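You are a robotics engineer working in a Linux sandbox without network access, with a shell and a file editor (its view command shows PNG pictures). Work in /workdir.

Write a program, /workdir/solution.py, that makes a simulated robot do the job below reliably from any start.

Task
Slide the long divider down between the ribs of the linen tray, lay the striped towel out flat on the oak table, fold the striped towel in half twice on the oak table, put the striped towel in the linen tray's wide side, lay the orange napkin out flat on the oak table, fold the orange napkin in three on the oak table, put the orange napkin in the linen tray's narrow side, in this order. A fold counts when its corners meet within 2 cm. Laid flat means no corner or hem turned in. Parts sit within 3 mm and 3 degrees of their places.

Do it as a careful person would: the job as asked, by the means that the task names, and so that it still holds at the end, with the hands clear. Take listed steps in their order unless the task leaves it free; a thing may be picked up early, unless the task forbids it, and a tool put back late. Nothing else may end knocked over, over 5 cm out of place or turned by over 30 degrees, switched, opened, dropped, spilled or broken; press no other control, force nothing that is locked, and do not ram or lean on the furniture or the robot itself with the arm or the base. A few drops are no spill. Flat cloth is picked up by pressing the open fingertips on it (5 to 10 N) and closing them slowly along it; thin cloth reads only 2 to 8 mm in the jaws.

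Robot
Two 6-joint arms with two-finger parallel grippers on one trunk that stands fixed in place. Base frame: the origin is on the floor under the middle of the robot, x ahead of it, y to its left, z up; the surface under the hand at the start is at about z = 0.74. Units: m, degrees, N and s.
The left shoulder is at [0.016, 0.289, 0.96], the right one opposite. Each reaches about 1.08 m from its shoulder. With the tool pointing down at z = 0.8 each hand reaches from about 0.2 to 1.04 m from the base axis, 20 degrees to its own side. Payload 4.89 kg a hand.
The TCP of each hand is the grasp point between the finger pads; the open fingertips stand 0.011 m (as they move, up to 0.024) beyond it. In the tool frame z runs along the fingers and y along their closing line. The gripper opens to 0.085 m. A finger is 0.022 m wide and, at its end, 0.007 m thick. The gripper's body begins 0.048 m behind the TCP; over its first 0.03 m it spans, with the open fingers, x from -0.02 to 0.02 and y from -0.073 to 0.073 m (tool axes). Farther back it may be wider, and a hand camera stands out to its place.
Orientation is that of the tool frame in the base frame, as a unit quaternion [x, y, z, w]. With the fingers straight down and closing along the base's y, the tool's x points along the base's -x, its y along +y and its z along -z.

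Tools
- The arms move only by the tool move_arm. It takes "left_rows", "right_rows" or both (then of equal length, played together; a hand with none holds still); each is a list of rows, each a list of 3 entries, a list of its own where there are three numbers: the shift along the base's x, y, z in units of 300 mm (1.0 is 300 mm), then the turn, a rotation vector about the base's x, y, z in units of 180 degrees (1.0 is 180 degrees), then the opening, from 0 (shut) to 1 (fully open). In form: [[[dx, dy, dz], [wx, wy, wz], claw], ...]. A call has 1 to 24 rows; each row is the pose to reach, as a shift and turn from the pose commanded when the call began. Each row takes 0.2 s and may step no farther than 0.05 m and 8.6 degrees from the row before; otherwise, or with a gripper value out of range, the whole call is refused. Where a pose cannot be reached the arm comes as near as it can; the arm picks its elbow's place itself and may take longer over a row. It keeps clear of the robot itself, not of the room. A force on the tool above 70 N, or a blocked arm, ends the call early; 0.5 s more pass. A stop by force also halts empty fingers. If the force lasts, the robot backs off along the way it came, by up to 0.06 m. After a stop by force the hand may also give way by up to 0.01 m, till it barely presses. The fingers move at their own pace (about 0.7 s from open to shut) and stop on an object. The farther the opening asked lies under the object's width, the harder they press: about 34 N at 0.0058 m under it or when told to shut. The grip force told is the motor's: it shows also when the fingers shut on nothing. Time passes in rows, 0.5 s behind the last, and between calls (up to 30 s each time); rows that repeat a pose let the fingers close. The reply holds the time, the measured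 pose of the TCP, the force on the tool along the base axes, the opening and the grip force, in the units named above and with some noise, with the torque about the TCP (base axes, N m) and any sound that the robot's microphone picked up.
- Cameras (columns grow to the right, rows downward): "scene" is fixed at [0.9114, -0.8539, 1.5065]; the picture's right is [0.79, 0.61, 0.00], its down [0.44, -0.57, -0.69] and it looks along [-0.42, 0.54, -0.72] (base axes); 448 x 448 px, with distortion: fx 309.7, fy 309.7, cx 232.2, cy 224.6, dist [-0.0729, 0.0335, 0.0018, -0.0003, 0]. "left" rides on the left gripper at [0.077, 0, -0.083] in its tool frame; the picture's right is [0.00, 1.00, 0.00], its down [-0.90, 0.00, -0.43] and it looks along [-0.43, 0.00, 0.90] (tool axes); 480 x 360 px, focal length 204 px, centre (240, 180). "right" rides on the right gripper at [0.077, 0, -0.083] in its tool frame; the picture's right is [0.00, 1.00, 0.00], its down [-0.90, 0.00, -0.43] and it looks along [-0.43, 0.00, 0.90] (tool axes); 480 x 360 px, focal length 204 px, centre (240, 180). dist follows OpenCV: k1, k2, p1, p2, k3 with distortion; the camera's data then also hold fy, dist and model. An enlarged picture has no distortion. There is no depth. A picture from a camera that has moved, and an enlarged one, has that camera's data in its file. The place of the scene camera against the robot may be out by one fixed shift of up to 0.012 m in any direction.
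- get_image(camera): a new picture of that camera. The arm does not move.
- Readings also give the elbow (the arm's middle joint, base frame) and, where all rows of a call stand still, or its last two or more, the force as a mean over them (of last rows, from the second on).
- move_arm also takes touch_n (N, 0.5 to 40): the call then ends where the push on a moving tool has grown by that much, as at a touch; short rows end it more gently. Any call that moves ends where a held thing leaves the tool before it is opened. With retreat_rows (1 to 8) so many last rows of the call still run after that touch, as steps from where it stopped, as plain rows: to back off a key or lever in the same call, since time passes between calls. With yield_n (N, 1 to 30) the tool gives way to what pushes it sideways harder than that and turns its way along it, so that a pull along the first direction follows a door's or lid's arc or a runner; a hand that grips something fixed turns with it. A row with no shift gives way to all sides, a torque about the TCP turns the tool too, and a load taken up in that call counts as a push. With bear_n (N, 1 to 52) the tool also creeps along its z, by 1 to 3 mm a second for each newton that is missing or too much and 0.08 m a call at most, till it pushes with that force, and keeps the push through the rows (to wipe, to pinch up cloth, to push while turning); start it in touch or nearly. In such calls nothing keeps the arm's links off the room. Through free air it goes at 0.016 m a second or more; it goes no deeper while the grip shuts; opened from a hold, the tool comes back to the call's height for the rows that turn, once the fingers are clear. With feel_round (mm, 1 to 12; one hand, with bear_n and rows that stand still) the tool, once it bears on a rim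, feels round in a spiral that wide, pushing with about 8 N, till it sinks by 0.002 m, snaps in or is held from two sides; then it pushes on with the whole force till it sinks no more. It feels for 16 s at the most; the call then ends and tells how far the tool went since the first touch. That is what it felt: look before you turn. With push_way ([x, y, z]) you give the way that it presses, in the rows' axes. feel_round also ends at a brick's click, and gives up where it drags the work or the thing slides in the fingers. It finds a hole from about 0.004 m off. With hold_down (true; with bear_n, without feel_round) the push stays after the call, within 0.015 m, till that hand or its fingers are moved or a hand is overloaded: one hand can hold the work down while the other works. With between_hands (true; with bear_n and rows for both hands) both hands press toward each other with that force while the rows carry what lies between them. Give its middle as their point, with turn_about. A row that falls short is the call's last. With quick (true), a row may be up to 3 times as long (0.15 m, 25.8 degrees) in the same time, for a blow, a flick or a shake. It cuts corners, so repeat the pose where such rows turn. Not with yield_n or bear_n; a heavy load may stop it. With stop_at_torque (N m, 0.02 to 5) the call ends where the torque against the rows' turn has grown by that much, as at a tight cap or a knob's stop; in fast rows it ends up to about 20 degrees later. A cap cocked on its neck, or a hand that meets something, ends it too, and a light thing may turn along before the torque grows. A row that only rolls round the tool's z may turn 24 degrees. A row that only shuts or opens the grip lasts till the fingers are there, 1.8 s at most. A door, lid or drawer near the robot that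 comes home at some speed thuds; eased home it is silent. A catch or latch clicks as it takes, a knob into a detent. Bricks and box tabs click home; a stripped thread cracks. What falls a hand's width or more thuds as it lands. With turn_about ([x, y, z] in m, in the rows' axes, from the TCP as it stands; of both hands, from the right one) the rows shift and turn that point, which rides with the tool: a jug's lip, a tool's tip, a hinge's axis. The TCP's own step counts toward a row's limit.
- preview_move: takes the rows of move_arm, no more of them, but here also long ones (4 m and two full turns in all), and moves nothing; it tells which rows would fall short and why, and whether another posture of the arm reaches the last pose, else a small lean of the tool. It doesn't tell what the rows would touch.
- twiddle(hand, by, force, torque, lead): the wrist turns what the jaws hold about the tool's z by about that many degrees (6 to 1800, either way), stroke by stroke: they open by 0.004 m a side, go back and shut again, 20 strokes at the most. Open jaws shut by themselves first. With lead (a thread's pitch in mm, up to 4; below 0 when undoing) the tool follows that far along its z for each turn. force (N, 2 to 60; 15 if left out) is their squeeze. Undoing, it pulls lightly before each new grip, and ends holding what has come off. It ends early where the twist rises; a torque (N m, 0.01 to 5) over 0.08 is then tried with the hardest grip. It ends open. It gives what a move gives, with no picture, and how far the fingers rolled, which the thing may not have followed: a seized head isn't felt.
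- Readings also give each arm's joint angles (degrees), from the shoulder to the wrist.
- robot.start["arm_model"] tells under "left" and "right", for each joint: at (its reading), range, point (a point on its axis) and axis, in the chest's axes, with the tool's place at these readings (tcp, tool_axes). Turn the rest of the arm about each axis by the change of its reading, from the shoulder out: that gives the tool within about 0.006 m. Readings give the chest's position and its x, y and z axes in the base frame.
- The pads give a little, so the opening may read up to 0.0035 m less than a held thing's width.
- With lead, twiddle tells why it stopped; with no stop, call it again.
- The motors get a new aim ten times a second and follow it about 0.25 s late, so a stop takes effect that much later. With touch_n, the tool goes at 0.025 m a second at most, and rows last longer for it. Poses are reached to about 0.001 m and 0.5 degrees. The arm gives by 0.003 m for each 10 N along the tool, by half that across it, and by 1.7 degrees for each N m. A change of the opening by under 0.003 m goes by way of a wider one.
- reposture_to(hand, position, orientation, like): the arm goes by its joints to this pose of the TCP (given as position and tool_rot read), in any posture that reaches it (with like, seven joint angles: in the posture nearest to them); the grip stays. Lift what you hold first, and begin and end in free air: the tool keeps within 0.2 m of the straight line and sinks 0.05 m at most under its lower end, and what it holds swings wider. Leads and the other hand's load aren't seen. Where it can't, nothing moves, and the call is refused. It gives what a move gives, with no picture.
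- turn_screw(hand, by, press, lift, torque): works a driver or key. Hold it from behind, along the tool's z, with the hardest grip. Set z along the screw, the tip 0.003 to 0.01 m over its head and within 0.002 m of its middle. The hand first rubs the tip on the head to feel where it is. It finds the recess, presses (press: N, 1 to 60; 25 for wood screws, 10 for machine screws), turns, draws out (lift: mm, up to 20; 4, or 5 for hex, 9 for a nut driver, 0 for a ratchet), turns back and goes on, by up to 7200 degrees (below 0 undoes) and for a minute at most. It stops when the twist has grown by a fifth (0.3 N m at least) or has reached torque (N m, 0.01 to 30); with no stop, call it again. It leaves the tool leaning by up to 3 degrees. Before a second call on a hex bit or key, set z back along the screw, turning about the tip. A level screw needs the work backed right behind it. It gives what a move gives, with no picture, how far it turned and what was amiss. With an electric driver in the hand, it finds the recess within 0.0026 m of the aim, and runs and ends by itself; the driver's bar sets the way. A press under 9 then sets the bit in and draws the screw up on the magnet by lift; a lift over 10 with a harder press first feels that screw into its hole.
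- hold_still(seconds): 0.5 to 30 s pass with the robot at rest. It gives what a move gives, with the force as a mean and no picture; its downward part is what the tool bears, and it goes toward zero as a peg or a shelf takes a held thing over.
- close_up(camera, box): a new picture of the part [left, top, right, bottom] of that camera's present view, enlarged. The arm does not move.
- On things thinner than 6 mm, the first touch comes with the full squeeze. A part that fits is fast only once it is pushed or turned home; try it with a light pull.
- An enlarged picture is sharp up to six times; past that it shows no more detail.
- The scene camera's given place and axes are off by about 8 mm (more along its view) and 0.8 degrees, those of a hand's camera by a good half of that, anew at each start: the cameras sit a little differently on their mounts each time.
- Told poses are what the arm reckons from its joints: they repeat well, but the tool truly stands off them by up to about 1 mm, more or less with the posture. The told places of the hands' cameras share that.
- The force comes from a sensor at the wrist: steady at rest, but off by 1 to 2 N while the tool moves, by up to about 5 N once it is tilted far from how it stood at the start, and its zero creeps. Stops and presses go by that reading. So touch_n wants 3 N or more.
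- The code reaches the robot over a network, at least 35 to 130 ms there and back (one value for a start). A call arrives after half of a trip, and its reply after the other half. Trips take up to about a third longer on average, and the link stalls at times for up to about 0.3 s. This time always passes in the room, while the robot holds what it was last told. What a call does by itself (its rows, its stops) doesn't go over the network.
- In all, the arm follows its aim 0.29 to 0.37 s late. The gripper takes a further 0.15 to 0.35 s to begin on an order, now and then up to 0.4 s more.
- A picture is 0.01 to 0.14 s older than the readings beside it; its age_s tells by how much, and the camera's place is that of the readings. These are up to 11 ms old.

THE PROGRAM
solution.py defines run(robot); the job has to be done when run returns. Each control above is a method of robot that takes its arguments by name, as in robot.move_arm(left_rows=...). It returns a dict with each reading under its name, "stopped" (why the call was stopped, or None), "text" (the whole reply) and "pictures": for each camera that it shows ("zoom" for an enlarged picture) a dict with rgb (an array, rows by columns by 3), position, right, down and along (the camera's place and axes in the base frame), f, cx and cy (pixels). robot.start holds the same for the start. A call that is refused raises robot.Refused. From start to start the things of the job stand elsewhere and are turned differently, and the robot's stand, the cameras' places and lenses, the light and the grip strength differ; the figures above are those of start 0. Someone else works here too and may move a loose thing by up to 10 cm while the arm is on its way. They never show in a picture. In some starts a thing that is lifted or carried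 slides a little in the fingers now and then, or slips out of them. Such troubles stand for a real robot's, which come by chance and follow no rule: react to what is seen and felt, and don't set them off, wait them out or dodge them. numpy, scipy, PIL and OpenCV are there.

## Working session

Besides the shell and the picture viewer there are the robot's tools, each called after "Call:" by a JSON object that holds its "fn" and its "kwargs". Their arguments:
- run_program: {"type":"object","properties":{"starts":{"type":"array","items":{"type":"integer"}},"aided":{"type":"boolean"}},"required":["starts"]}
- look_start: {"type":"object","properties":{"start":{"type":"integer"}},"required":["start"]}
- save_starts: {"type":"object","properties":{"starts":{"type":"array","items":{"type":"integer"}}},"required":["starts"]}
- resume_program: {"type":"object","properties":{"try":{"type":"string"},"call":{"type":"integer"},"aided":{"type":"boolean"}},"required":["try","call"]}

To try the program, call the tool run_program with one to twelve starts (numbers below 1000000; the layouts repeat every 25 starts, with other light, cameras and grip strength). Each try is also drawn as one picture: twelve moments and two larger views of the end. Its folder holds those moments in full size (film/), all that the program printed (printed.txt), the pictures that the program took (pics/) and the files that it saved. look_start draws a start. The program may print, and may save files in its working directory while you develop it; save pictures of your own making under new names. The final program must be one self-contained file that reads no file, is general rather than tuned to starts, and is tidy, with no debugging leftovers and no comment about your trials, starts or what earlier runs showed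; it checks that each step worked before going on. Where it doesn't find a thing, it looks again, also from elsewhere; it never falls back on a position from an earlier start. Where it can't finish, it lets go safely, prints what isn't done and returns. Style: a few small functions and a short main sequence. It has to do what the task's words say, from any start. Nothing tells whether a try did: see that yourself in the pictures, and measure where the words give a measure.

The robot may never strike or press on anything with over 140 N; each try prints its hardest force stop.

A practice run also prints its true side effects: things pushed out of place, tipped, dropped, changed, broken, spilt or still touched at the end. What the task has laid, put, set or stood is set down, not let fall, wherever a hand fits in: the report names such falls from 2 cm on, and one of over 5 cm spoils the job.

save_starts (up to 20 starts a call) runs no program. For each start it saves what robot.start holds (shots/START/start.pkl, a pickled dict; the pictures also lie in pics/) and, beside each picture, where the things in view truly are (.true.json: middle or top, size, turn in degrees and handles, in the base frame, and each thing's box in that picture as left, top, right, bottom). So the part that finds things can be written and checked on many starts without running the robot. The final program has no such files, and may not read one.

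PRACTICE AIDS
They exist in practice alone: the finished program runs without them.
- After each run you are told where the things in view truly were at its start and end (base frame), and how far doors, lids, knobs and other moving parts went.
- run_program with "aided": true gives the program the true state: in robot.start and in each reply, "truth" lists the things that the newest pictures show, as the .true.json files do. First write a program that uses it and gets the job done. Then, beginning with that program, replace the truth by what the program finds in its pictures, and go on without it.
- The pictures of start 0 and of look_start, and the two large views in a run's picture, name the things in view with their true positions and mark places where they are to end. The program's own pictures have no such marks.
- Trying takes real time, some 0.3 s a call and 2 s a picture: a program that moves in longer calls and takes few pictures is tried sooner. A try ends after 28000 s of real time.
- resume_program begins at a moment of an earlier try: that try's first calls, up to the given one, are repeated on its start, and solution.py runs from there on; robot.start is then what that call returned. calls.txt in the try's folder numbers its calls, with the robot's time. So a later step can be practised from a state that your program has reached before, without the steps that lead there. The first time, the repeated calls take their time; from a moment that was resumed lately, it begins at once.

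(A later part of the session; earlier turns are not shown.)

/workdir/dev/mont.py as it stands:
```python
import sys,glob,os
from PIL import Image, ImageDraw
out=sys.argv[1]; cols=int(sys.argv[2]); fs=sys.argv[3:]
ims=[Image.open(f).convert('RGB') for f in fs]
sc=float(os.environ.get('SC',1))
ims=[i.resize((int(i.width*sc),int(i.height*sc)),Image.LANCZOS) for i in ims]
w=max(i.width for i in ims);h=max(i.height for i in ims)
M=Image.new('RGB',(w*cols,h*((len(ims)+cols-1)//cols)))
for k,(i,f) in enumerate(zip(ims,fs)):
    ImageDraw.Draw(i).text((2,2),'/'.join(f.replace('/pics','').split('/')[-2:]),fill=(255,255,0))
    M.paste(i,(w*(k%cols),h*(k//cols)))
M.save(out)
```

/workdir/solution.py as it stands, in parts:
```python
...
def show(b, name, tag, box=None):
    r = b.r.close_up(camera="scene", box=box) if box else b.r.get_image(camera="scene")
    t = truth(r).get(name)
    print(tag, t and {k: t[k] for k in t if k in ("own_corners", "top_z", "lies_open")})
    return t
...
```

Call:
{"fn": "run_program", "kwargs": {"starts": [0,9,4,22], "aided": true}}

```text
start 0: the program ran to its end; ended at 42 s after 38 calls; force stops 0; side effects: ln divider is still touched; picture: runs/007_start0/film.png
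truly, at the start (base frame, m): linen tray middle [0.591, 0.185, 0.762], turned -92.0 degrees; long divider middle [0.626, 0.418, 0.777], turned 0.0 degrees; striped towel middle [0.74, -0.418, 0.745], its own corners [[0.664, -0.275, 0.741], [0.654, -0.558, 0.741], [0.855, -0.56, 0.741], [0.835, -0.274, 0.741]], 48% lying open; oak table top [0.58, 0.02, 0.74], turned -90.0 degrees; linen tray's wide side top [0.593, 0.256, 0.745], turned -92.0 degrees; orange napkin middle [0.71, -0.145, 0.748], its own corners [[0.571, -0.144, 0.742], [0.812, -0.228, 0.741], [0.861, -0.111, 0.741], [0.604, -0.048, 0.741]], 45% lying open; linen tray's narrow side top [0.589, 0.084, 0.745], turned -92.0 degrees; divider stand middle [0.626, 0.418, 0.755], turned 0.0 degrees
truly, at the end (base frame, m): linen tray middle [0.591, 0.185, 0.762], turned -92.0 degrees; long divider middle [0.591, 0.155, 0.805], turned -2.0 degrees; striped towel middle [0.74, -0.418, 0.745], its own corners [[0.664, -0.275, 0.741], [0.654, -0.558, 0.741], [0.855, -0.56, 0.741], [0.835, -0.274, 0.741]], 48% lying open; oak table top [0.58, 0.02, 0.74], turned -90.0 degrees; linen tray's wide side top [0.593, 0.256, 0.745], turned -92.0 degrees; orange napkin middle [0.71, -0.145, 0.748], its own corners [[0.571, -0.144, 0.742], [0.812, -0.228, 0.741], [0.861, -0.111, 0.741], [0.604, -0.048, 0.741]], 45% lying open; linen tray's narrow side top [0.589, 0.084, 0.745], turned -92.0 degrees; divider stand middle [0.626, 0.418, 0.755], turned 0.0 degrees
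v: t=21.1 right cmd=[0.5588 0.1028 1.0898] pos=[0.5585, 0.1031, 1.0895] F=[-0.5, 0.3, 1.1] M=[-0.08, -0.07, -0.01] w=0.0853 gf=0.1
v: t=23.7 right cmd=[0.5101 0.1198 1.0516] pos=[0.51, 0.1199, 1.0515] F=[0.0, 0.4, 0.7] M=[-0.04, -0.03, -0.02] w=0.0853 gf=0.0
v: t=27.7 right cmd=[ 0.5354 -0.0516  1.0198] pos=[0.5355, -0.0521, 1.02] F=[0.0, 0.1, 0.5] M=[-0.01, 0.0, -0.02] w=0.0853 gf=0.1
v: t=31.1 right cmd=[ 0.591  -0.0368  0.9666] pos=[0.5904, -0.0369, 0.9667] F=[-1.5, 0.7, 1.7] M=[-0.23, -0.19, -0.15] w=0.0853 gf=0.1
[0.626 0.418 0.777] {'name': 'long divider', 'centre': [0.626, 0.418, 0.777], 'size': [0.344, 0.008, 0.05], 'yaw': 0.0, 'tilt': 0, 'foot_top_z': [0.752, 0.802]}
grip: t=35.8 left cmd=[0.626 0.418 0.792] pos=[0.6258, 0.4181, 0.7919] F=[0.1, -0.6, -0.4] M=[0.03, -0.09, -0.06] w=0.0081 gf=33.6
lift: t=37.4 left cmd=[0.626 0.418 0.845] pos=[0.6258, 0.4183, 0.8447] F=[0.8, -0.4, -1.3] M=[0.04, 0.09, -0.01] w=0.0081 gf=34.2
over: t=40.0 left cmd=[0.5907 0.155  0.84  ] pos=[0.5909, 0.155, 0.8398] F=[0.4, 0.3, -1.2] M=[-0.07, 0.05, -0.02] w=0.0081 gf=33.7
{'name': 'long divider', 'centre': [0.591, 0.155, 0.825], 'size': [0.344, 0.008, 0.05], 'yaw': -2.0, 'tilt': 0, 'foot_top_z': [0.799, 0.851]}
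   stopped: stopped in row 8 (left hand): the force on the tool changed by as much as was asked; the commanded pose now lies on the row's line, as far along as the tool got
in: t=42.3 left cmd=[0.5911 0.155  0.8202] pos=[0.5911, 0.155, 0.8202] F=[0.3, -0.1, 0.0] M=[0.0, -0.06, -0.01] w=0.0081 gf=33.2
{'name': 'long divider', 'centre': [0.591, 0.155, 0.805], 'size': [0.344, 0.008, 0.05], 'yaw': -2.0, 'tilt': 0, 'foot_top_z': [0.78, 0.83]}
66.81881999969482

start 9: the program ran to its end; ended at 45 s after 38 calls; force stops 0; side effects: ln divider is still touched; picture: runs/007_start9/film.png
truly, at the start (base frame, m): linen tray middle [0.712, 0.38, 0.762], turned -92.0 degrees; long divider middle [0.732, 0.618, 0.777], turned 0.0 degrees; striped towel middle [0.886, -0.227, 0.745], its own corners [[0.815, -0.082, 0.741], [0.799, -0.368, 0.741], [1.001, -0.37, 0.741], [0.983, -0.084, 0.741]], 49% lying open; oak table top [0.68, 0.22, 0.74], turned -90.0 degrees; linen tray's wide side top [0.715, 0.451, 0.745], turned -92.0 degrees; orange napkin middle [0.83, 0.066, 0.747], its own corners [[0.714, -0.011, 0.742], [0.962, 0.057, 0.741], [0.935, 0.179, 0.741], [0.689, 0.085, 0.741]], 46% lying open; linen tray's narrow side top [0.708, 0.279, 0.745], turned -92.0 degrees
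truly, at the end (base frame, m): linen tray middle [0.712, 0.38, 0.762], turned -92.0 degrees; long divider middle [0.711, 0.351, 0.788], turned -2.0 degrees; striped towel middle [0.886, -0.227, 0.745], its own corners [[0.815, -0.082, 0.741], [0.799, -0.368, 0.741], [1.001, -0.37, 0.741], [0.983, -0.084, 0.741]], 49% lying open; oak table top [0.68, 0.22, 0.74], turned -90.0 degrees; linen tray's wide side top [0.715, 0.451, 0.745], turned -92.0 degrees; orange napkin middle [0.83, 0.066, 0.747], its own corners [[0.714, -0.011, 0.742], [0.962, 0.057, 0.741], [0.935, 0.179, 0.741], [0.689, 0.085, 0.741]], 46% lying open; linen tray's narrow side top [0.708, 0.279, 0.745], turned -92.0 degrees; divider stand middle [0.732, 0.618, 0.755], turned 0.0 degrees
v: t=21.6 right cmd=[0.6798 0.2978 1.0898] pos=[0.6676, 0.2596, 1.0869] F=[-1.0, 0.1, 0.6] M=[-0.03, -0.13, -0.01] w=0.0852 gf=0.1
v: t=24.0 right cmd=[0.6311 0.3148 1.0516] pos=[0.6282, 0.2713, 1.0573] F=[-0.2, 0.0, 0.5] M=[-0.01, -0.01, 0.01] w=0.0852 gf=0.0
v: t=28.1 right cmd=[0.6564 0.1434 1.0198] pos=[0.6539, 0.0991, 1.0248] F=[-0.5, 0.6, 0.3] M=[-0.09, -0.08, -0.02] w=0.0852 gf=0.1
v: t=32.6 right cmd=[0.712  0.1582 0.9666] pos=[0.7099, 0.1144, 0.9719] F=[-0.4, -0.2, 0.1] M=[0.02, -0.05, 0.0] w=0.0852 gf=0.1
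[0.732 0.618 0.777] {'name': 'long divider', 'centre': [0.732, 0.618, 0.777], 'size': [0.344, 0.008, 0.05], 'yaw': 0.0, 'tilt': 0, 'foot_top_z': [0.752, 0.802]}
grip: t=37.2 left cmd=[0.732 0.618 0.792] pos=[0.7319, 0.6183, 0.792] F=[0.1, 0.3, 0.4] M=[-0.08, -0.06, -0.01] w=0.0079 gf=45.2
lift: t=38.8 left cmd=[0.732 0.618 0.845] pos=[0.7318, 0.6183, 0.8453] F=[0.2, 0.1, -0.8] M=[0.0, 0.03, 0.0] w=0.0079 gf=44.5
over: t=41.5 left cmd=[0.7109 0.35   0.84  ] pos=[0.7107, 0.35, 0.8397] F=[0.3, 0.2, -0.4] M=[-0.03, 0.05, 0.01] w=0.0079 gf=44.6
{'name': 'long divider', 'centre': [0.711, 0.351, 0.825], 'size': [0.344, 0.008, 0.05], 'yaw': -2.0, 'tilt': 0, 'foot_top_z': [0.8, 0.85]}
   stopped: stopped in row 12 (left hand): the force on the tool changed by as much as was asked; the commanded pose now lies on the row's line, as far along as the tool got
in: t=44.8 left cmd=[0.7109 0.3504 0.8023] pos=[0.7109, 0.3504, 0.8023] F=[0.3, 0.3, 0.9] M=[0.02, -0.15, 0.0] w=0.0079 gf=44.9
{'name': 'long divider', 'centre': [0.711, 0.351, 0.788], 'size': [0.344, 0.008, 0.05], 'yaw': -2.0, 'tilt': 6, 'foot_top_z': [0.745, 0.831]}
64.9467339515686

start 4: the program ran to its end; ended at 48 s after 38 calls; force stops 0; side effects: none; picture: runs/007_start4/film.png
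truly, at the start (base frame, m): linen tray middle [0.746, 0.24, 0.762], turned -91.0 degrees; long divider middle [0.795, 0.512, 0.777], turned 10.0 degrees; striped towel middle [0.93, -0.379, 0.745], its own corners [[0.862, -0.232, 0.741], [0.837, -0.514, 0.741], [1.039, -0.526, 0.741], [1.032, -0.241, 0.741]], 48% lying open; oak table top [0.73, 0.07, 0.74], turned -90.0 degrees; linen tray's wide side top [0.747, 0.311, 0.745], turned -91.0 degrees; orange napkin middle [0.899, -0.093, 0.744], its own corners [[0.763, -0.097, 0.741], [1.018, -0.153, 0.741], [1.043, -0.027, 0.741], [0.78, -0.009, 0.741]], 52% lying open; linen tray's narrow side top [0.745, 0.139, 0.745], turned -91.0 degrees
truly, at the end (base frame, m): linen tray middle [0.746, 0.24, 0.762], turned -91.0 degrees; long divider middle [0.773, 0.32, 0.771], turned 6.0 degrees; striped towel middle [0.93, -0.379, 0.745], its own corners [[0.862, -0.232, 0.741], [0.837, -0.514, 0.741], [1.039, -0.526, 0.741], [1.032, -0.241, 0.741]], 48% lying open; oak table top [0.73, 0.07, 0.74], turned -90.0 degrees; linen tray's wide side top [0.747, 0.311, 0.745], turned -91.0 degrees; orange napkin middle [0.899, -0.093, 0.744], its own corners [[0.763, -0.097, 0.741], [1.018, -0.153, 0.741], [1.043, -0.027, 0.741], [0.78, -0.009, 0.741]], 52% lying open; linen tray's narrow side top [0.745, 0.139, 0.745], turned -91.0 degrees; divider stand middle [0.795, 0.512, 0.755], turned 10.0 degrees
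v: t=22.7 right cmd=[0.7138 0.1578 1.0898] pos=[0.7133, 0.1579, 1.0899] F=[0.0, 0.9, -0.4] M=[-0.11, -0.03, -0.03] w=0.0852 gf=0.0
v: t=25.5 right cmd=[0.6651 0.1748 1.0516] pos=[0.6658, 0.1746, 1.0519] F=[-0.2, 0.6, -0.3] M=[-0.07, -0.03, 0.01] w=0.0852 gf=0.0
v: t=29.4 right cmd=[0.6904 0.0034 1.0198] pos=[0.6906, 0.003, 1.0203] F=[0.3, 1.1, -0.2] M=[-0.15, 0.04, -0.04] w=0.0852 gf=0.1
v: t=33.7 right cmd=[0.746  0.0182 0.9666] pos=[0.7464, 0.0181, 0.9674] F=[0.0, 0.6, -1.3] M=[0.0, -0.01, 0.0] w=0.0852 gf=0.0
[0.795 0.512 0.777] {'name': 'long divider', 'centre': [0.795, 0.512, 0.777], 'size': [0.344, 0.008, 0.05], 'yaw': 10.0, 'tilt': 0, 'foot_top_z': [0.752, 0.802]}
grip: t=39.0 left cmd=[0.795 0.512 0.792] pos=[0.7951, 0.512, 0.7919] F=[0.2, 0.1, 0.5] M=[-0.01, -0.02, 0.0] w=0.008 gf=34.8
lift: t=40.6 left cmd=[0.795 0.512 0.845] pos=[0.7948, 0.5119, 0.8451] F=[0.0, 0.0, -1.1] M=[0.03, -0.03, 0.0] w=0.008 gf=34.8
   stopped: stopped in row 11 (left hand): the held thing left the tool; the commanded pose is now the measured one
over: t=43.7 left cmd=[0.7491 0.227  0.8399] pos=[0.7491, 0.227, 0.8399] F=[0.0, 0.1, -0.1] M=[0.03, -0.02, 0.0] w=0.0 gf=28.2
{'name': 'long divider', 'centre': [0.773, 0.32, 0.771], 'size': [0.344, 0.008, 0.05], 'yaw': 6.0, 'tilt': 89, 'foot_top_z': [0.745, 0.796]}
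in: t=47.7 left cmd=[0.7458 0.21   0.78  ] pos=[0.7453, 0.2104, 0.7801] F=[-0.3, 0.6, 0.9] M=[-0.07, -0.06, 0.01] w=0.0 gf=27.4
{'name': 'long divider', 'centre': [0.773, 0.32, 0.771], 'size': [0.344, 0.008, 0.05], 'yaw': 6.0, 'tilt': 89, 'foot_top_z': [0.745, 0.796]}
70.70203113555908

start 22: the program ran to its end; ended at 45 s after 38 calls; force stops 0; side effects: ln divider is still touched; picture: runs/007_start22/film.png
truly, at the start (base frame, m): linen tray middle [0.605, 0.287, 0.762], turned -89.0 degrees; long divider middle [0.656, 0.569, 0.777], turned -16.0 degrees; striped towel middle [0.717, -0.331, 0.745], its own corners [[0.639, -0.19, 0.741], [0.636, -0.474, 0.741], [0.839, -0.468, 0.741], [0.805, -0.183, 0.741]], 48% lying open; oak table top [0.58, 0.12, 0.74], turned -90.0 degrees; linen tray's wide side top [0.605, 0.358, 0.745], turned -89.0 degrees; orange napkin middle [0.76, -0.059, 0.744], its own corners [[0.623, -0.048, 0.741], [0.87, -0.133, 0.741], [0.91, -0.01, 0.741], [0.652, 0.039, 0.741]], 52% lying open; linen tray's narrow side top [0.607, 0.187, 0.745], turned -89.0 degrees; folded yellow t-shirt middle [0.665, -0.655, 0.771], turned -89.0 degrees; folded yellow t-shirt middle [0.675, -0.651, 0.75], turned -91.0 degrees
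truly, at the end (base frame, m): linen tray middle [0.605, 0.287, 0.762], turned -89.0 degrees; long divider middle [0.606, 0.258, 0.788], turned 1.0 degrees; striped towel middle [0.717, -0.331, 0.745], its own corners [[0.639, -0.19, 0.741], [0.636, -0.474, 0.741], [0.839, -0.468, 0.741], [0.805, -0.183, 0.741]], 48% lying open; oak table top [0.58, 0.12, 0.74], turned -90.0 degrees; linen tray's wide side top [0.605, 0.358, 0.745], turned -89.0 degrees; orange napkin middle [0.76, -0.059, 0.744], its own corners [[0.623, -0.048, 0.741], [0.87, -0.133, 0.741], [0.91, -0.01, 0.741], [0.652, 0.039, 0.741]], 52% lying open; linen tray's narrow side top [0.607, 0.187, 0.745], turned -89.0 degrees; divider stand middle [0.656, 0.569, 0.755], turned -16.0 degrees
v: t=21.1 right cmd=[0.5728 0.2048 1.0898] pos=[0.5727, 0.204, 1.0907] F=[0.4, -0.7, 0.0] M=[0.08, 0.06, 0.02] w=0.0852 gf=0.1
v: t=23.8 right cmd=[0.5241 0.2218 1.0516] pos=[0.5245, 0.2212, 1.052] F=[0.3, -0.1, -0.1] M=[0.02, 0.04, 0.03] w=0.0852 gf=0.1
v: t=27.8 right cmd=[0.5494 0.0504 1.0198] pos=[0.5498, 0.0498, 1.0204] F=[0.5, -0.4, 0.6] M=[0.07, 0.1, 0.04] w=0.0852 gf=0.0
v: t=32.1 right cmd=[0.605  0.0652 0.9666] pos=[0.6048, 0.0649, 0.9671] F=[0.5, -1.1, 1.0] M=[0.08, 0.05, 0.03] w=0.0852 gf=0.0
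[0.656 0.569 0.777] {'name': 'long divider', 'centre': [0.656, 0.569, 0.777], 'size': [0.344, 0.008, 0.05], 'yaw': -16.0, 'tilt': 0, 'foot_top_z': [0.752, 0.802]}
grip: t=36.7 left cmd=[0.656 0.569 0.792] pos=[0.656, 0.5689, 0.7917] F=[-0.7, -0.3, 0.1] M=[0.04, -0.19, 0.03] w=0.008 gf=23.9
lift: t=38.3 left cmd=[0.656 0.569 0.845] pos=[0.6559, 0.5684, 0.8449] F=[-0.1, 0.1, -1.6] M=[-0.02, -0.02, 0.0] w=0.008 gf=24.6
over: t=41.4 left cmd=[0.6062 0.2576 0.84  ] pos=[0.6054, 0.2574, 0.8403] F=[-0.5, -0.1, -1.4] M=[0.0, -0.06, 0.0] w=0.008 gf=24.1
{'name': 'long divider', 'centre': [0.605, 0.258, 0.826], 'size': [0.344, 0.008, 0.05], 'yaw': 1.0, 'tilt': 0, 'foot_top_z': [0.8, 0.851]}
   stopped: stopped in row 12 (left hand): the force on the tool changed by as much as was asked; the commanded pose now lies on the row's line, as far along as the tool got
in: t=44.6 left cmd=[0.6066 0.2578 0.8022] pos=[0.6066, 0.2578, 0.8022] F=[0.7, -0.5, -0.6] M=[0.04, -0.19, 0.0] w=0.008 gf=23.4
{'name': 'long divider', 'centre': [0.606, 0.258, 0.788], 'size': [0.344, 0.008, 0.05], 'yaw': 1.0, 'tilt': 6, 'foot_top_z': [0.745, 0.831]}
66.32090282440186
```

```bash
cd /workdir; R=runs/007_start9; ls $R/*.pkl | xargs -n1 basename | tr '\n' ' '; SC=0.75 python3 dev/mont.py pics/m1.png 4 $(ls $R/pics/*.png | grep -v -e 000_ | sed -n '1,10p;14,23p')
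```

```text
00_leftover.pkl 01_rightover.pkl 02_lefttray.pkl 03_rightover.pkl 04_lefttray.pkl 05_lefttray.pkl 06_lefttray.pkl 07_leftdiv.pkl 08_leftzdiv.pkl 09_leftzdiv.pkl 10_righttray.pkl 11_righttray.pkl 12_righttray.pkl 13_righttray.pkl 14_lefthover.pkl 15_leftgrip.pkl 16_leftlift.pkl 17_rightlift.pkl 18_leftabove.pkl 19_rightabove.pkl 20_leftin.pkl 21_rightin.pkl 
```

View /workdir/pics/m1.png

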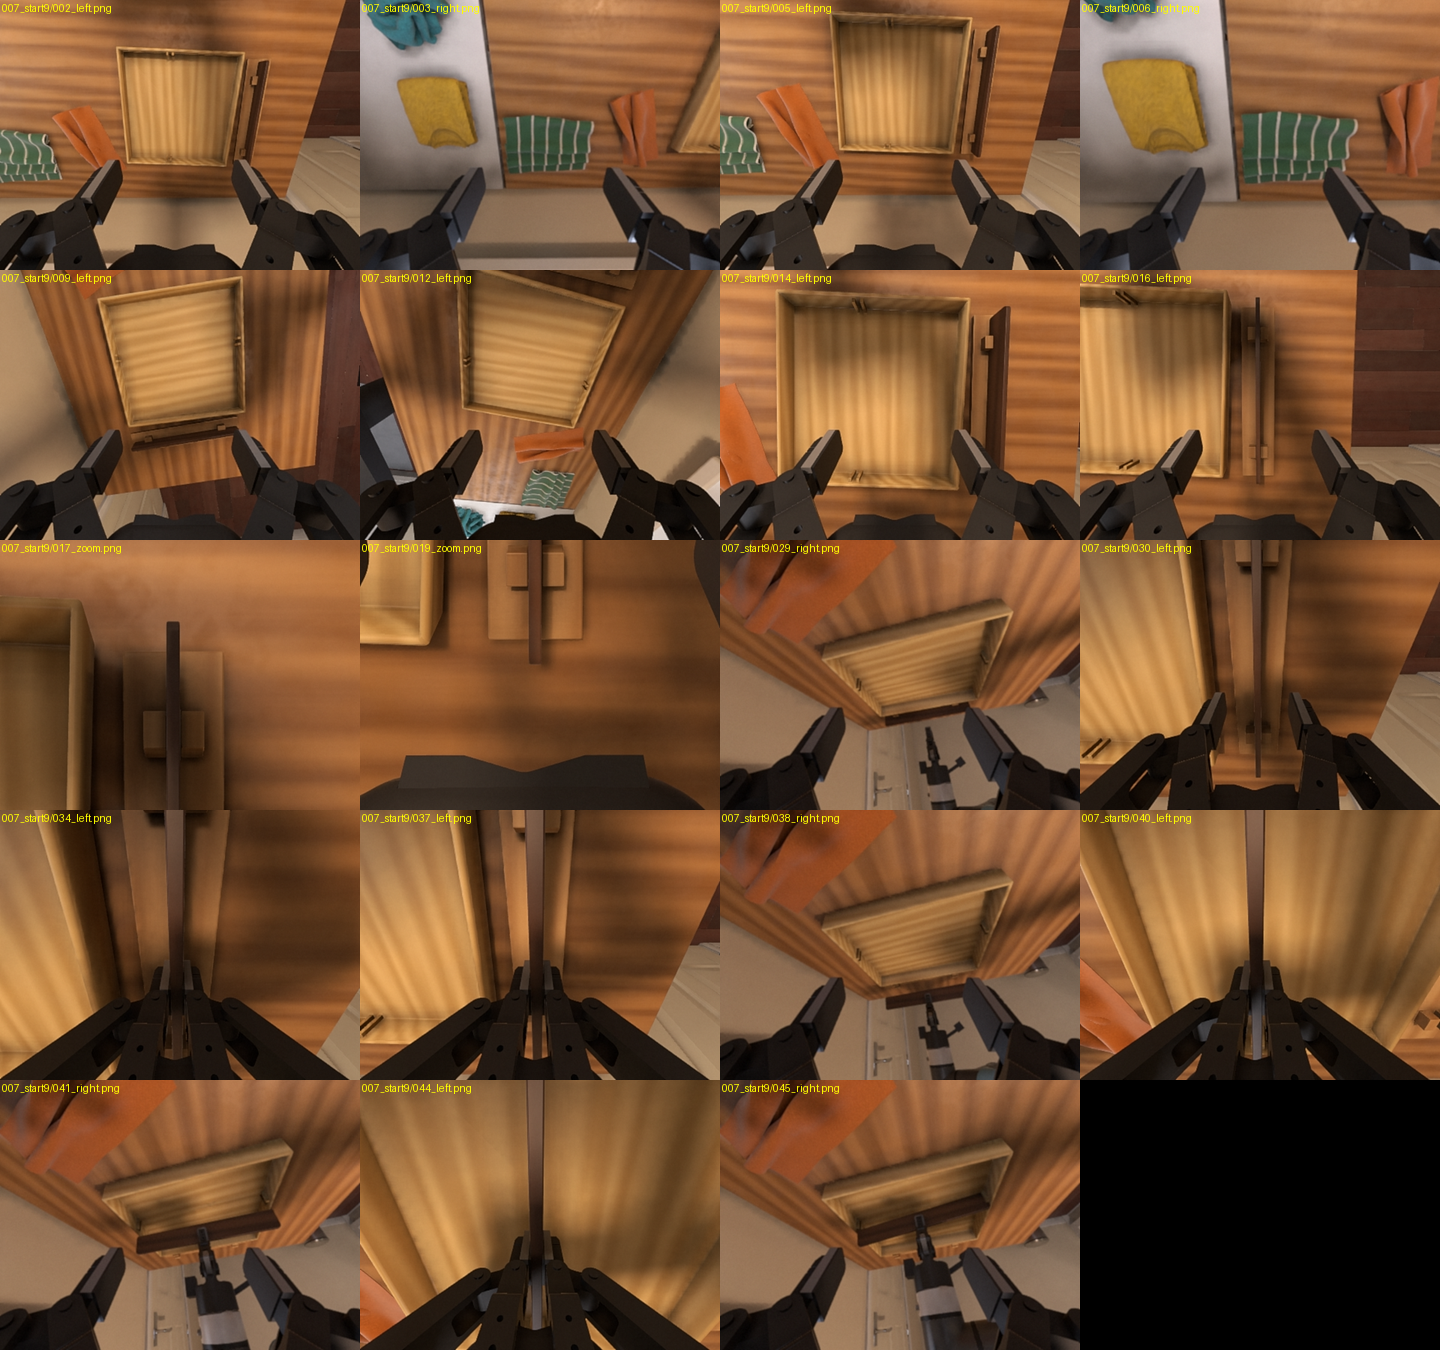

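```bash
cd /workdir; cat > dev/base.py <<'E'
import time, pickle
import numpy as np
import cv2
from scipy.spatial.transform import Rotation as Rot

HANDS = ("left", "right")
DOWN = Rot.from_quat([0, 1, 0, 0])
UP = np.array([0, 0, 1.0])
TIP = 0.024
TABLE = 0.74
CAM = np.array([0.077, 0, -0.083])
np.set_printoptions(precision=4, suppress=True, linewidth=200)

def log(*a):
    with open("log.txt", "a") as f: print(*a, file=f)

def tool(yaw=0.0, pitch=0.0):
    return Rot.from_euler("yz", [-pitch, yaw], degrees=True) * DOWN
def unit(v):
    return np.asarray(v, float) / np.linalg.norm(v)
def heading(v):
    return np.degrees(np.arctan2(v[1], v[0]))
def at(p, z):
    return np.array([p[0], p[1], z], float)
def view(c, yaw, pitch):
    r = tool(yaw, pitch)
    return (np.array(c) - r.apply(CAM), r, 1.0)
def tipat(p, r, c=None):
    return (np.array(p) - r.apply([0, 0, TIP]), r, c)
def truth(rep):
    return {x["name"]: x for x in (rep.get("truth") or [])}

class Bot:
    def __init__(s, robot):
        s.r = robot
        s.last = robot.start
        s.claw = {h: (0.0 if s.last[h + "_gripper_force"] > 5 else min(1.0, max(0, s.width(h) / 0.085))) for h in HANDS}
        s.n = 0
        s.scene = robot.get_image(camera="scene")["pictures"]["scene"]
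    def pos(s, h): return np.array(s.last[h + "_position"])
    def rot(s, h): return Rot.from_quat(s.last[h + "_tool_rot"])
    def tip(s, h): return s.pos(h) + s.rot(h).apply([0, 0, TIP])
    def width(s, h): return s.last[h + "_gripper_width"]
    def go(s, *ways, step=0.045, rows=1, hold=0, **kw):
        """ways: dicts hand -> (pos, rot, claw)"""
        now = {h: (s.pos(h), s.rot(h), s.claw[h]) for h in ways[0]}
        path = []
        for way in ways:
            goal = {h: tuple(a if a is not None else b for a, b in zip(tuple(way[h]) + (None, None), now[h])) for h in now}
            turn = {h: (goal[h][1] * now[h][1].inv()).as_rotvec() for h in now}
            n = int(np.ceil(max(max(np.linalg.norm(goal[h][0] - now[h][0]) / step, np.degrees(np.linalg.norm(turn[h])) / 7.5, rows) for h in now)))
            for t in np.arange(1, n + 1) / n:
                path.append({h: (now[h][0] + t * (goal[h][0] - now[h][0]), Rot.from_rotvec(t * turn[h]) * now[h][1], now[h][2] + t * (goal[h][2] - now[h][2])) for h in now})
            now = path[-1]
        path += [path[-1]] * hold
        for i in range(0, len(path), 24):
            part = path[i:i + 24]
            args = {h + "_rows": [[((w[h][0] - s.pos(h)) / 0.3).tolist(), ((w[h][1] * s.rot(h).inv()).as_rotvec() / np.pi).tolist(), float(np.clip(w[h][2], 0, 1))] for w in part] for h in now}
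            s.last = s.r.move_arm(**args, **kw)
            for h in now: s.claw[h] = part[-1][h][2]
            extra = [l for l in s.last["text"].split("\n") if not l.startswith(("left_", "right_", "chest", "time", "left joints", "right joints"))]
            if extra: log("   !", s.last["time"], " | ".join(extra)[:260])
            if s.last["stopped"]: break
        return s.last["stopped"]
    def keep(s, name, rep):
        pickle.dump(rep, open(f"{s.n:02d}_{name}.pkl", "wb")); s.n += 1
        return rep
    def pic(s, cam, name=""):
        return s.keep(cam + name, s.r.get_image(camera=cam))
    def zoom(s, cam, box, name=""):
        return s.keep(cam + "z" + name, s.r.close_up(camera=cam, box=[int(b) for b in box]))
    def say(s, tag, *hs):
        l = s.last
        for h in hs:
            log(f"{tag}: t={l['time']} {h[0]} tip={s.tip(h)} F={l[h+'_contact_force']} w={l[h+'_gripper_width']} gf={l[h+'_gripper_force']}")
    def show(s, name, tag, c, rad=0.27):
        p = s.scene; d = np.array(c) - p["position"]; z = d @ p["along"]
        u, v, r = p["cx"] + p["f"] * (d @ p["right"]) / z, p["cy"] + p["f"] * (d @ p["down"]) / z, p["f"] * rad / z
        rep = s.r.close_up(camera="scene", box=[int(np.clip(x, 0, 448)) for x in (u - r, v - 0.75 * r, u + r, v + 0.75 * r)])
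        cv2.imwrite(f"s{s.n:02d}_{tag}.png", rep["pictures"]["zoom"]["rgb"][..., ::-1]); s.n += 1
        t = truth(rep).get(name)
        log(tag, t and [t[k] for k in ("own_corners", "top_z", "lies_open")])
        return t
E
cat > dev/cloth1.py <<'E'
def pinch(b, grips, gap=0.04, force=7):
    """grips: hand -> (point of the inner finger's face, outward dir, rot)"""
    hs = list(grips)
    def pose(z): return {h: tipat(at(p + u * gap / 2, z), r, gap / 0.085) for h, (p, u, r) in grips.items()}
    b.go(pose(TABLE + 0.10), pose(TABLE + 0.012))
    for h in hs:
        b.go({h: pose(TABLE - 0.01)[h]}, touch_n=4, step=0.004)
    b.go({h: (None,) for h in hs}, rows=3, bear_n=force); b.say("bear", *hs)
    goal = {h: b.pos(h) - grips[h][1] * gap / 2 for h in hs}
    for k in range(3):
        for h in hs: b.claw[h] = b.width(h) / 0.085
        if not b.go({h: (at(goal[h], b.pos(h)[2]), None, 0.0) for h in hs}, rows=2 + int(max(b.claw[h] for h in hs) * 20), hold=1, bear_n=force): break
    b.say("shut", *hs)
    b.go({h: (b.pos(h) + UP * 0.003,) for h in hs}, rows=2, hold=1); b.say("ease", *hs)
    b.go({h: (b.pos(h) + UP * 0.03 - grips[h][1] * 0.005,) for h in hs}, step=0.01); b.say("up", *hs)
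    for h in hs:
        cv2.imwrite(f"s{b.n:02d}_{h}.png", b.r.close_up(camera=h, box=[120, 130, 360, 310])["pictures"]["zoom"]["rgb"][..., ::-1]); b.n += 1

def edge_grips(a, c, centre, s, side, lean):
    """a: left corner, c: right corner"""
    v = unit(at(a - c, 0)); u = np.cross(v, UP)
    if u @ (a - centre) < 0: u = -u
    return {"left": (at(a - u * s - v * side, TABLE), u, tool(heading(-v), lean[0])), "right": (at(c - u * s + v * side, TABLE), u, tool(heading(v), lean[1]))}, u, v

def fold(b, grips, targets, roll, arc, zend, name, c, open_to=0.5):
    ways = []
    for t in np.linspace(0, 1, 13)[1:]:
        way = {}
        for h, (p, u, r) in grips.items():
            D = np.linalg.norm(at(targets[h] - p, 0))
            f = (1 - np.cos(np.pi * t)) / 2
            q = p + (targets[h] - p) * f
            z = TABLE + max(zend + arc * D * np.sin(np.pi * t) ** 1.5, 0.03 if t < 0.5 else 0)
            way[h] = tipat(at(q, z), Rot.from_rotvec(np.cross(u, UP) * np.radians(roll) * f) * r)
        ways.append(way)
    b.go(*ways[:6], step=0.025); b.show(name, "mid", c)
    b.go(*ways[6:], step=0.025); b.say("end", *grips); b.show(name, "end", c)
    b.go({h: (None, None, open_to) for h in grips})
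    b.go({h: (b.pos(h) + UP * 0.02 - grips[h][1] * 0.04,) for h in grips}, {h: (b.pos(h) + UP * 0.15 - grips[h][1] * 0.04, grips[h][2]) for h in grips}, step=0.02)
E
cat > dev/e4.py <<'E'
VAR = {0.591: dict(gap=0.04, s=0.045, lean=(25, 20), roll=0, arc=0.35),
       0.619: dict(gap=0.04, s=0.030, lean=(15, 15), roll=30, arc=0.35),
       0.676: dict(gap=0.03, s=0.037, lean=(10, 0), roll=30, arc=0.2),
       0.596: dict(gap=0.035, s=0.022, lean=(10, 0), roll=0, arc=0.2)}
def run(robot):
    b = Bot(robot); t0 = time.time()
    T = truth(robot.start); N = "striped towel"
    V = VAR[T["linen tray"]["centre"][0]]; log(V)
    c = np.array(T[N]["own_corners"])
    m = (c[0] + c[1]) / 2
    X = np.array([1.0, 0, 0])
    pinch(b, {"right": (m + 0.05 * X, -X, tool(90))}, 0.05)
    b.go({"right": tipat([0.40, m[1] + 0.02, 0.76], tool(90))}, step=0.03)
    b.go({"right": (None, None, 0.5)})
    b.go({"right": tipat([0.5, m[1] - 0.1, 0.9], tool(90)), "left": tipat([0.55, m[1] + 0.35, 0.95], tool(-90, 10))})
    ctr = [0.55, m[1], 0.78]
    c = np.array(b.show(N, "dragged", ctr)["own_corners"])
    g, u, v = edge_grips(c[3], c[2], c.mean(0), V["s"], 0.025, V["lean"])
    pinch(b, g, V["gap"])
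    half = np.linalg.norm(g["left"][0] - g["right"][0]) / 2
    yc = (c[2] + c[3])[1] / 2
    def both(x, z): return {"left": tipat([x, yc + half, z], tool(-90, V["lean"][0])), "right": tipat([x, yc - half, z], tool(90, V["lean"][1]))}
    x1 = 0.70 if yc < -0.36 else 0.74
    b.go(both(0.5, 1.0), both(x1 - 0.42, 1.16), step=0.035); b.say("hang", *HANDS)
    b.show(N, "hang", [0.35, yc, 0.95], 0.35)
    b.go(both(x1 - 0.05, 0.775), both(x1, 0.752), step=0.03); b.say("laid", *HANDS)
    b.show(N, "laid", ctr)
    b.go({h: (None, None, 0.5) for h in HANDS})
    b.go(both(x1 + 0.02, 0.78), both(x1 - 0.05, 0.92))
    c = np.array(b.show(N, "flat", ctr)["own_corners"])
    g, u, v = edge_grips(c[0], c[1], c.mean(0), V["s"], 0.025, V["lean"])
    tg, _, _ = edge_grips(c[3], c[2], c.mean(0), V["s"], 0.025, V["lean"])
    pinch(b, g, V["gap"])
    fold(b, g, {h: tg[h][0] for h in g}, V["roll"], V["arc"], 0.015, N, ctr)
    b.go({"left": tipat([0.55, yc + 0.45, 0.95], tool(-90, 10)), "right": tipat([0.55, yc + 0.1, 0.95], tool(0))})
    t = b.show(N, "fold1", ctr); c = np.array(t["own_corners"]); log(t["corners"])
    w = unit(at(c[3] - c[2], 0)); back = np.cross(UP, w)
    a, e = c[3] + back * 0.1, c[2] + back * 0.1
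    g = {"right": (at(a - w * V["s"], TABLE), w, tool(heading(w) - 90))}
    pinch(b, g, V["gap"])
    fold(b, g, {"right": e + w * V["s"]}, V["roll"], V["arc"], 0.018, N, ctr)
    t = b.show(N, "fold2", ctr); log(t["corners"])
    b.go({"right": view(at(t["centre"], 1.05), 0, -10)}); b.pic("right")
    print(time.time() - t0)
E
cat dev/base.py dev/cloth1.py dev/e4.py > solution.py
```

```text
(no output)
```

Call:
{"fn": "run_program", "kwargs": {"starts": [0,5,18,19], "aided": true}}

```text
start 0: the program crashed; ended at 25 s after 15 calls; force stops 0; side effects: none; picture: runs/008_start0/film.png
truly, at the start (base frame, m): linen tray middle [0.591, 0.185, 0.762], turned -92.0 degrees; long divider middle [0.626, 0.418, 0.777], turned 0.0 degrees; striped towel middle [0.74, -0.418, 0.745], its own corners [[0.664, -0.275, 0.741], [0.654, -0.558, 0.741], [0.855, -0.56, 0.741], [0.835, -0.274, 0.741]], 48% lying open; oak table top [0.58, 0.02, 0.74], turned -90.0 degrees; linen tray's wide side top [0.593, 0.256, 0.745], turned -92.0 degrees; orange napkin middle [0.71, -0.145, 0.748], its own corners [[0.571, -0.144, 0.742], [0.812, -0.228, 0.741], [0.861, -0.111, 0.741], [0.604, -0.048, 0.741]], 45% lying open; linen tray's narrow side top [0.589, 0.084, 0.745], turned -92.0 degrees; divider stand middle [0.626, 0.418, 0.755], turned 0.0 degrees
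truly, at the end (base frame, m): linen tray middle [0.591, 0.185, 0.762], turned -92.0 degrees; long divider middle [0.626, 0.418, 0.777], turned 0.0 degrees; striped towel middle [0.753, -0.419, 0.746], its own corners [[0.658, -0.286, 0.741], [0.662, -0.552, 0.741], [0.855, -0.56, 0.741], [0.835, -0.274, 0.741]], 41% lying open; oak table top [0.58, 0.02, 0.74], turned -90.0 degrees; linen tray's wide side top [0.593, 0.256, 0.745], turned -92.0 degrees; orange napkin middle [0.71, -0.145, 0.748], its own corners [[0.571, -0.144, 0.742], [0.812, -0.228, 0.741], [0.861, -0.111, 0.741], [0.604, -0.048, 0.741]], 45% lying open; linen tray's narrow side top [0.589, 0.084, 0.745], turned -92.0 degrees; folded yellow t-shirt middle [0.665, -0.755, 0.771], turned -89.0 degrees; folded yellow t-shirt middle [0.675, -0.751, 0.75], turned -91.0 degrees
Traceback (most recent call last):
  File "solution.py", line 141, in run
    pinch(b, g, V["gap"])
    ~~~~~^^^^^^^^^^^^^^^^
  File "solution.py", line 90, in pinch
    b.go({h: pose(TABLE - 0.01)[h]}, touch_n=4, step=0.004)
    ~~~~^^^^^^^^^^^^^^^^^^^^^^^^^^^^^^^^^^^^^^^^^^^^^^^^^^^
  File "solution.py", line 59, in go
    s.last = s.r.move_arm(**args, **kw)
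             ~~~~~~~~~~~~^^^^^^^^^^^^^^
Refused: row 1 steps farther than a row can; nothing moved

start 5: the program ran to its end; ended at 103 s after 61 calls; force stops 0; side effects: none; picture: runs/008_start5/film.png
truly, at the start (base frame, m): linen tray middle [0.619, 0.294, 0.762], turned -88.0 degrees; long divider middle [0.621, 0.555, 0.777], turned 7.0 degrees; striped towel middle [0.739, -0.323, 0.745], its own corners [[0.673, -0.175, 0.741], [0.64, -0.459, 0.741], [0.848, -0.472, 0.741], [0.842, -0.186, 0.741]], 49% lying open; oak table top [0.58, 0.12, 0.74], turned -90.0 degrees; linen tray's wide side top [0.617, 0.365, 0.745], turned -88.0 degrees; orange napkin middle [0.796, -0.032, 0.744], its own corners [[0.66, -0.022, 0.741], [0.907, -0.104, 0.741], [0.946, 0.018, 0.741], [0.688, 0.065, 0.741]], 52% lying open; linen tray's narrow side top [0.623, 0.193, 0.745], turned -88.0 degrees; divider stand middle [0.621, 0.555, 0.755], turned 7.0 degrees
truly, at the end (base frame, m): linen tray middle [0.619, 0.294, 0.762], turned -88.0 degrees; long divider middle [0.621, 0.555, 0.777], turned 7.0 degrees; striped towel middle [0.613, -0.197, 0.752], its own corners [[0.59, -0.047, 0.746], [0.591, -0.189, 0.743], [0.609, -0.221, 0.741], [0.746, -0.169, 0.741]], 32% lying open; oak table top [0.58, 0.12, 0.74], turned -90.0 degrees; linen tray's wide side top [0.617, 0.365, 0.745], turned -88.0 degrees; orange napkin middle [0.783, -0.038, 0.744], its own corners [[0.65, -0.023, 0.741], [0.883, -0.11, 0.741], [0.942, 0.007, 0.741], [0.685, 0.069, 0.741]], 57% lying open; linen tray's narrow side top [0.623, 0.193, 0.745], turned -88.0 degrees
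497.8073627948761

start 18: the program crashed; ended at 28 s after 15 calls; force stops 0; side effects: none; picture: runs/008_start18/film.png
truly, at the start (base frame, m): linen tray middle [0.676, 0.291, 0.762], turned -90.0 degrees; long divider middle [0.683, 0.549, 0.777], turned 8.0 degrees; striped towel middle [0.85, -0.319, 0.745], its own corners [[0.779, -0.174, 0.741], [0.76, -0.457, 0.741], [0.961, -0.465, 0.741], [0.949, -0.179, 0.741]], 48% lying open; oak table top [0.63, 0.12, 0.74], turned -90.0 degrees; linen tray's wide side top [0.677, 0.362, 0.745], turned -90.0 degrees; orange napkin middle [0.82, -0.038, 0.744], its own corners [[0.682, -0.043, 0.741], [0.938, -0.099, 0.741], [0.964, 0.027, 0.741], [0.702, 0.046, 0.741]], 52% lying open; linen tray's narrow side top [0.675, 0.19, 0.745], turned -90.0 degrees; divider stand middle [0.683, 0.549, 0.755], turned 8.0 degrees
truly, at the end (base frame, m): linen tray middle [0.676, 0.291, 0.762], turned -90.0 degrees; long divider middle [0.683, 0.549, 0.777], turned 8.0 degrees; striped towel middle [0.862, -0.32, 0.746], its own corners [[0.775, -0.186, 0.741], [0.768, -0.451, 0.741], [0.961, -0.465, 0.741], [0.949, -0.179, 0.741]], 42% lying open; oak table top [0.63, 0.12, 0.74], turned -90.0 degrees; linen tray's wide side top [0.677, 0.362, 0.745], turned -90.0 degrees; orange napkin middle [0.82, -0.038, 0.744], its own corners [[0.682, -0.043, 0.741], [0.938, -0.099, 0.741], [0.964, 0.027, 0.741], [0.702, 0.046, 0.741]], 52% lying open; linen tray's narrow side top [0.675, 0.19, 0.745], turned -90.0 degrees; folded yellow t-shirt middle [0.715, -0.655, 0.771], turned -89.0 degrees; folded yellow t-shirt middle [0.725, -0.651, 0.75], turned -91.0 degrees
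Traceback (most recent call last):
  File "solution.py", line 141, in run
    pinch(b, g, V["gap"])
    ~~~~~^^^^^^^^^^^^^^^^
  File "solution.py", line 90, in pinch
    b.go({h: pose(TABLE - 0.01)[h]}, touch_n=4, step=0.004)
    ~~~~^^^^^^^^^^^^^^^^^^^^^^^^^^^^^^^^^^^^^^^^^^^^^^^^^^^
  File "solution.py", line 59, in go
    s.last = s.r.move_arm(**args, **kw)
             ~~~~~~~~~~~~^^^^^^^^^^^^^^
Refused: row 1 steps farther than a row can; nothing moved

start 19: the program crashed; ended at 26 s after 15 calls; force stops 0; side effects: none; picture: runs/008_start19/film.png
truly, at the start (base frame, m): linen tray middle [0.596, 0.283, 0.762], turned -95.0 degrees; long divider middle [0.625, 0.565, 0.777], turned 9.0 degrees; striped towel middle [0.75, -0.327, 0.745], its own corners [[0.671, -0.186, 0.741], [0.67, -0.471, 0.741], [0.872, -0.464, 0.741], [0.839, -0.18, 0.741]], 49% lying open; oak table top [0.58, 0.12, 0.74], turned -90.0 degrees; linen tray's wide side top [0.601, 0.354, 0.745], turned -95.0 degrees; orange napkin middle [0.749, -0.049, 0.744], its own corners [[0.615, -0.024, 0.741], [0.851, -0.132, 0.741], [0.905, -0.016, 0.741], [0.653, 0.06, 0.741]], 52% lying open; linen tray's narrow side top [0.588, 0.182, 0.745], turned -95.0 degrees; divider stand middle [0.625, 0.565, 0.755], turned 9.0 degrees
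truly, at the end (base frame, m): linen tray middle [0.596, 0.283, 0.762], turned -95.0 degrees; long divider middle [0.625, 0.565, 0.777], turned 9.0 degrees; striped towel middle [0.752, -0.327, 0.745], its own corners [[0.679, -0.186, 0.741], [0.681, -0.473, 0.741], [0.872, -0.464, 0.741], [0.839, -0.18, 0.741]], 47% lying open; oak table top [0.58, 0.12, 0.74], turned -90.0 degrees; linen tray's wide side top [0.601, 0.354, 0.745], turned -95.0 degrees; orange napkin middle [0.749, -0.049, 0.744], its own corners [[0.615, -0.024, 0.741], [0.851, -0.132, 0.741], [0.905, -0.016, 0.741], [0.653, 0.06, 0.741]], 52% lying open; linen tray's narrow side top [0.588, 0.182, 0.745], turned -95.0 degrees; folded yellow t-shirt middle [0.665, -0.655, 0.771], turned -89.0 degrees; folded yellow t-shirt middle [0.675, -0.651, 0.75], turned -91.0 degrees
Traceback (most recent call last):
  File "solution.py", line 141, in run
    pinch(b, g, V["gap"])
    ~~~~~^^^^^^^^^^^^^^^^
  File "solution.py", line 90, in pinch
    b.go({h: pose(TABLE - 0.01)[h]}, touch_n=4, step=0.004)
    ~~~~^^^^^^^^^^^^^^^^^^^^^^^^^^^^^^^^^^^^^^^^^^^^^^^^^^^
  File "solution.py", line 59, in go
    s.last = s.r.move_arm(**args, **kw)
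             ~~~~~~~~~~~~^^^^^^^^^^^^^^
Refused: row 1 steps farther than a row can; nothing moved
```

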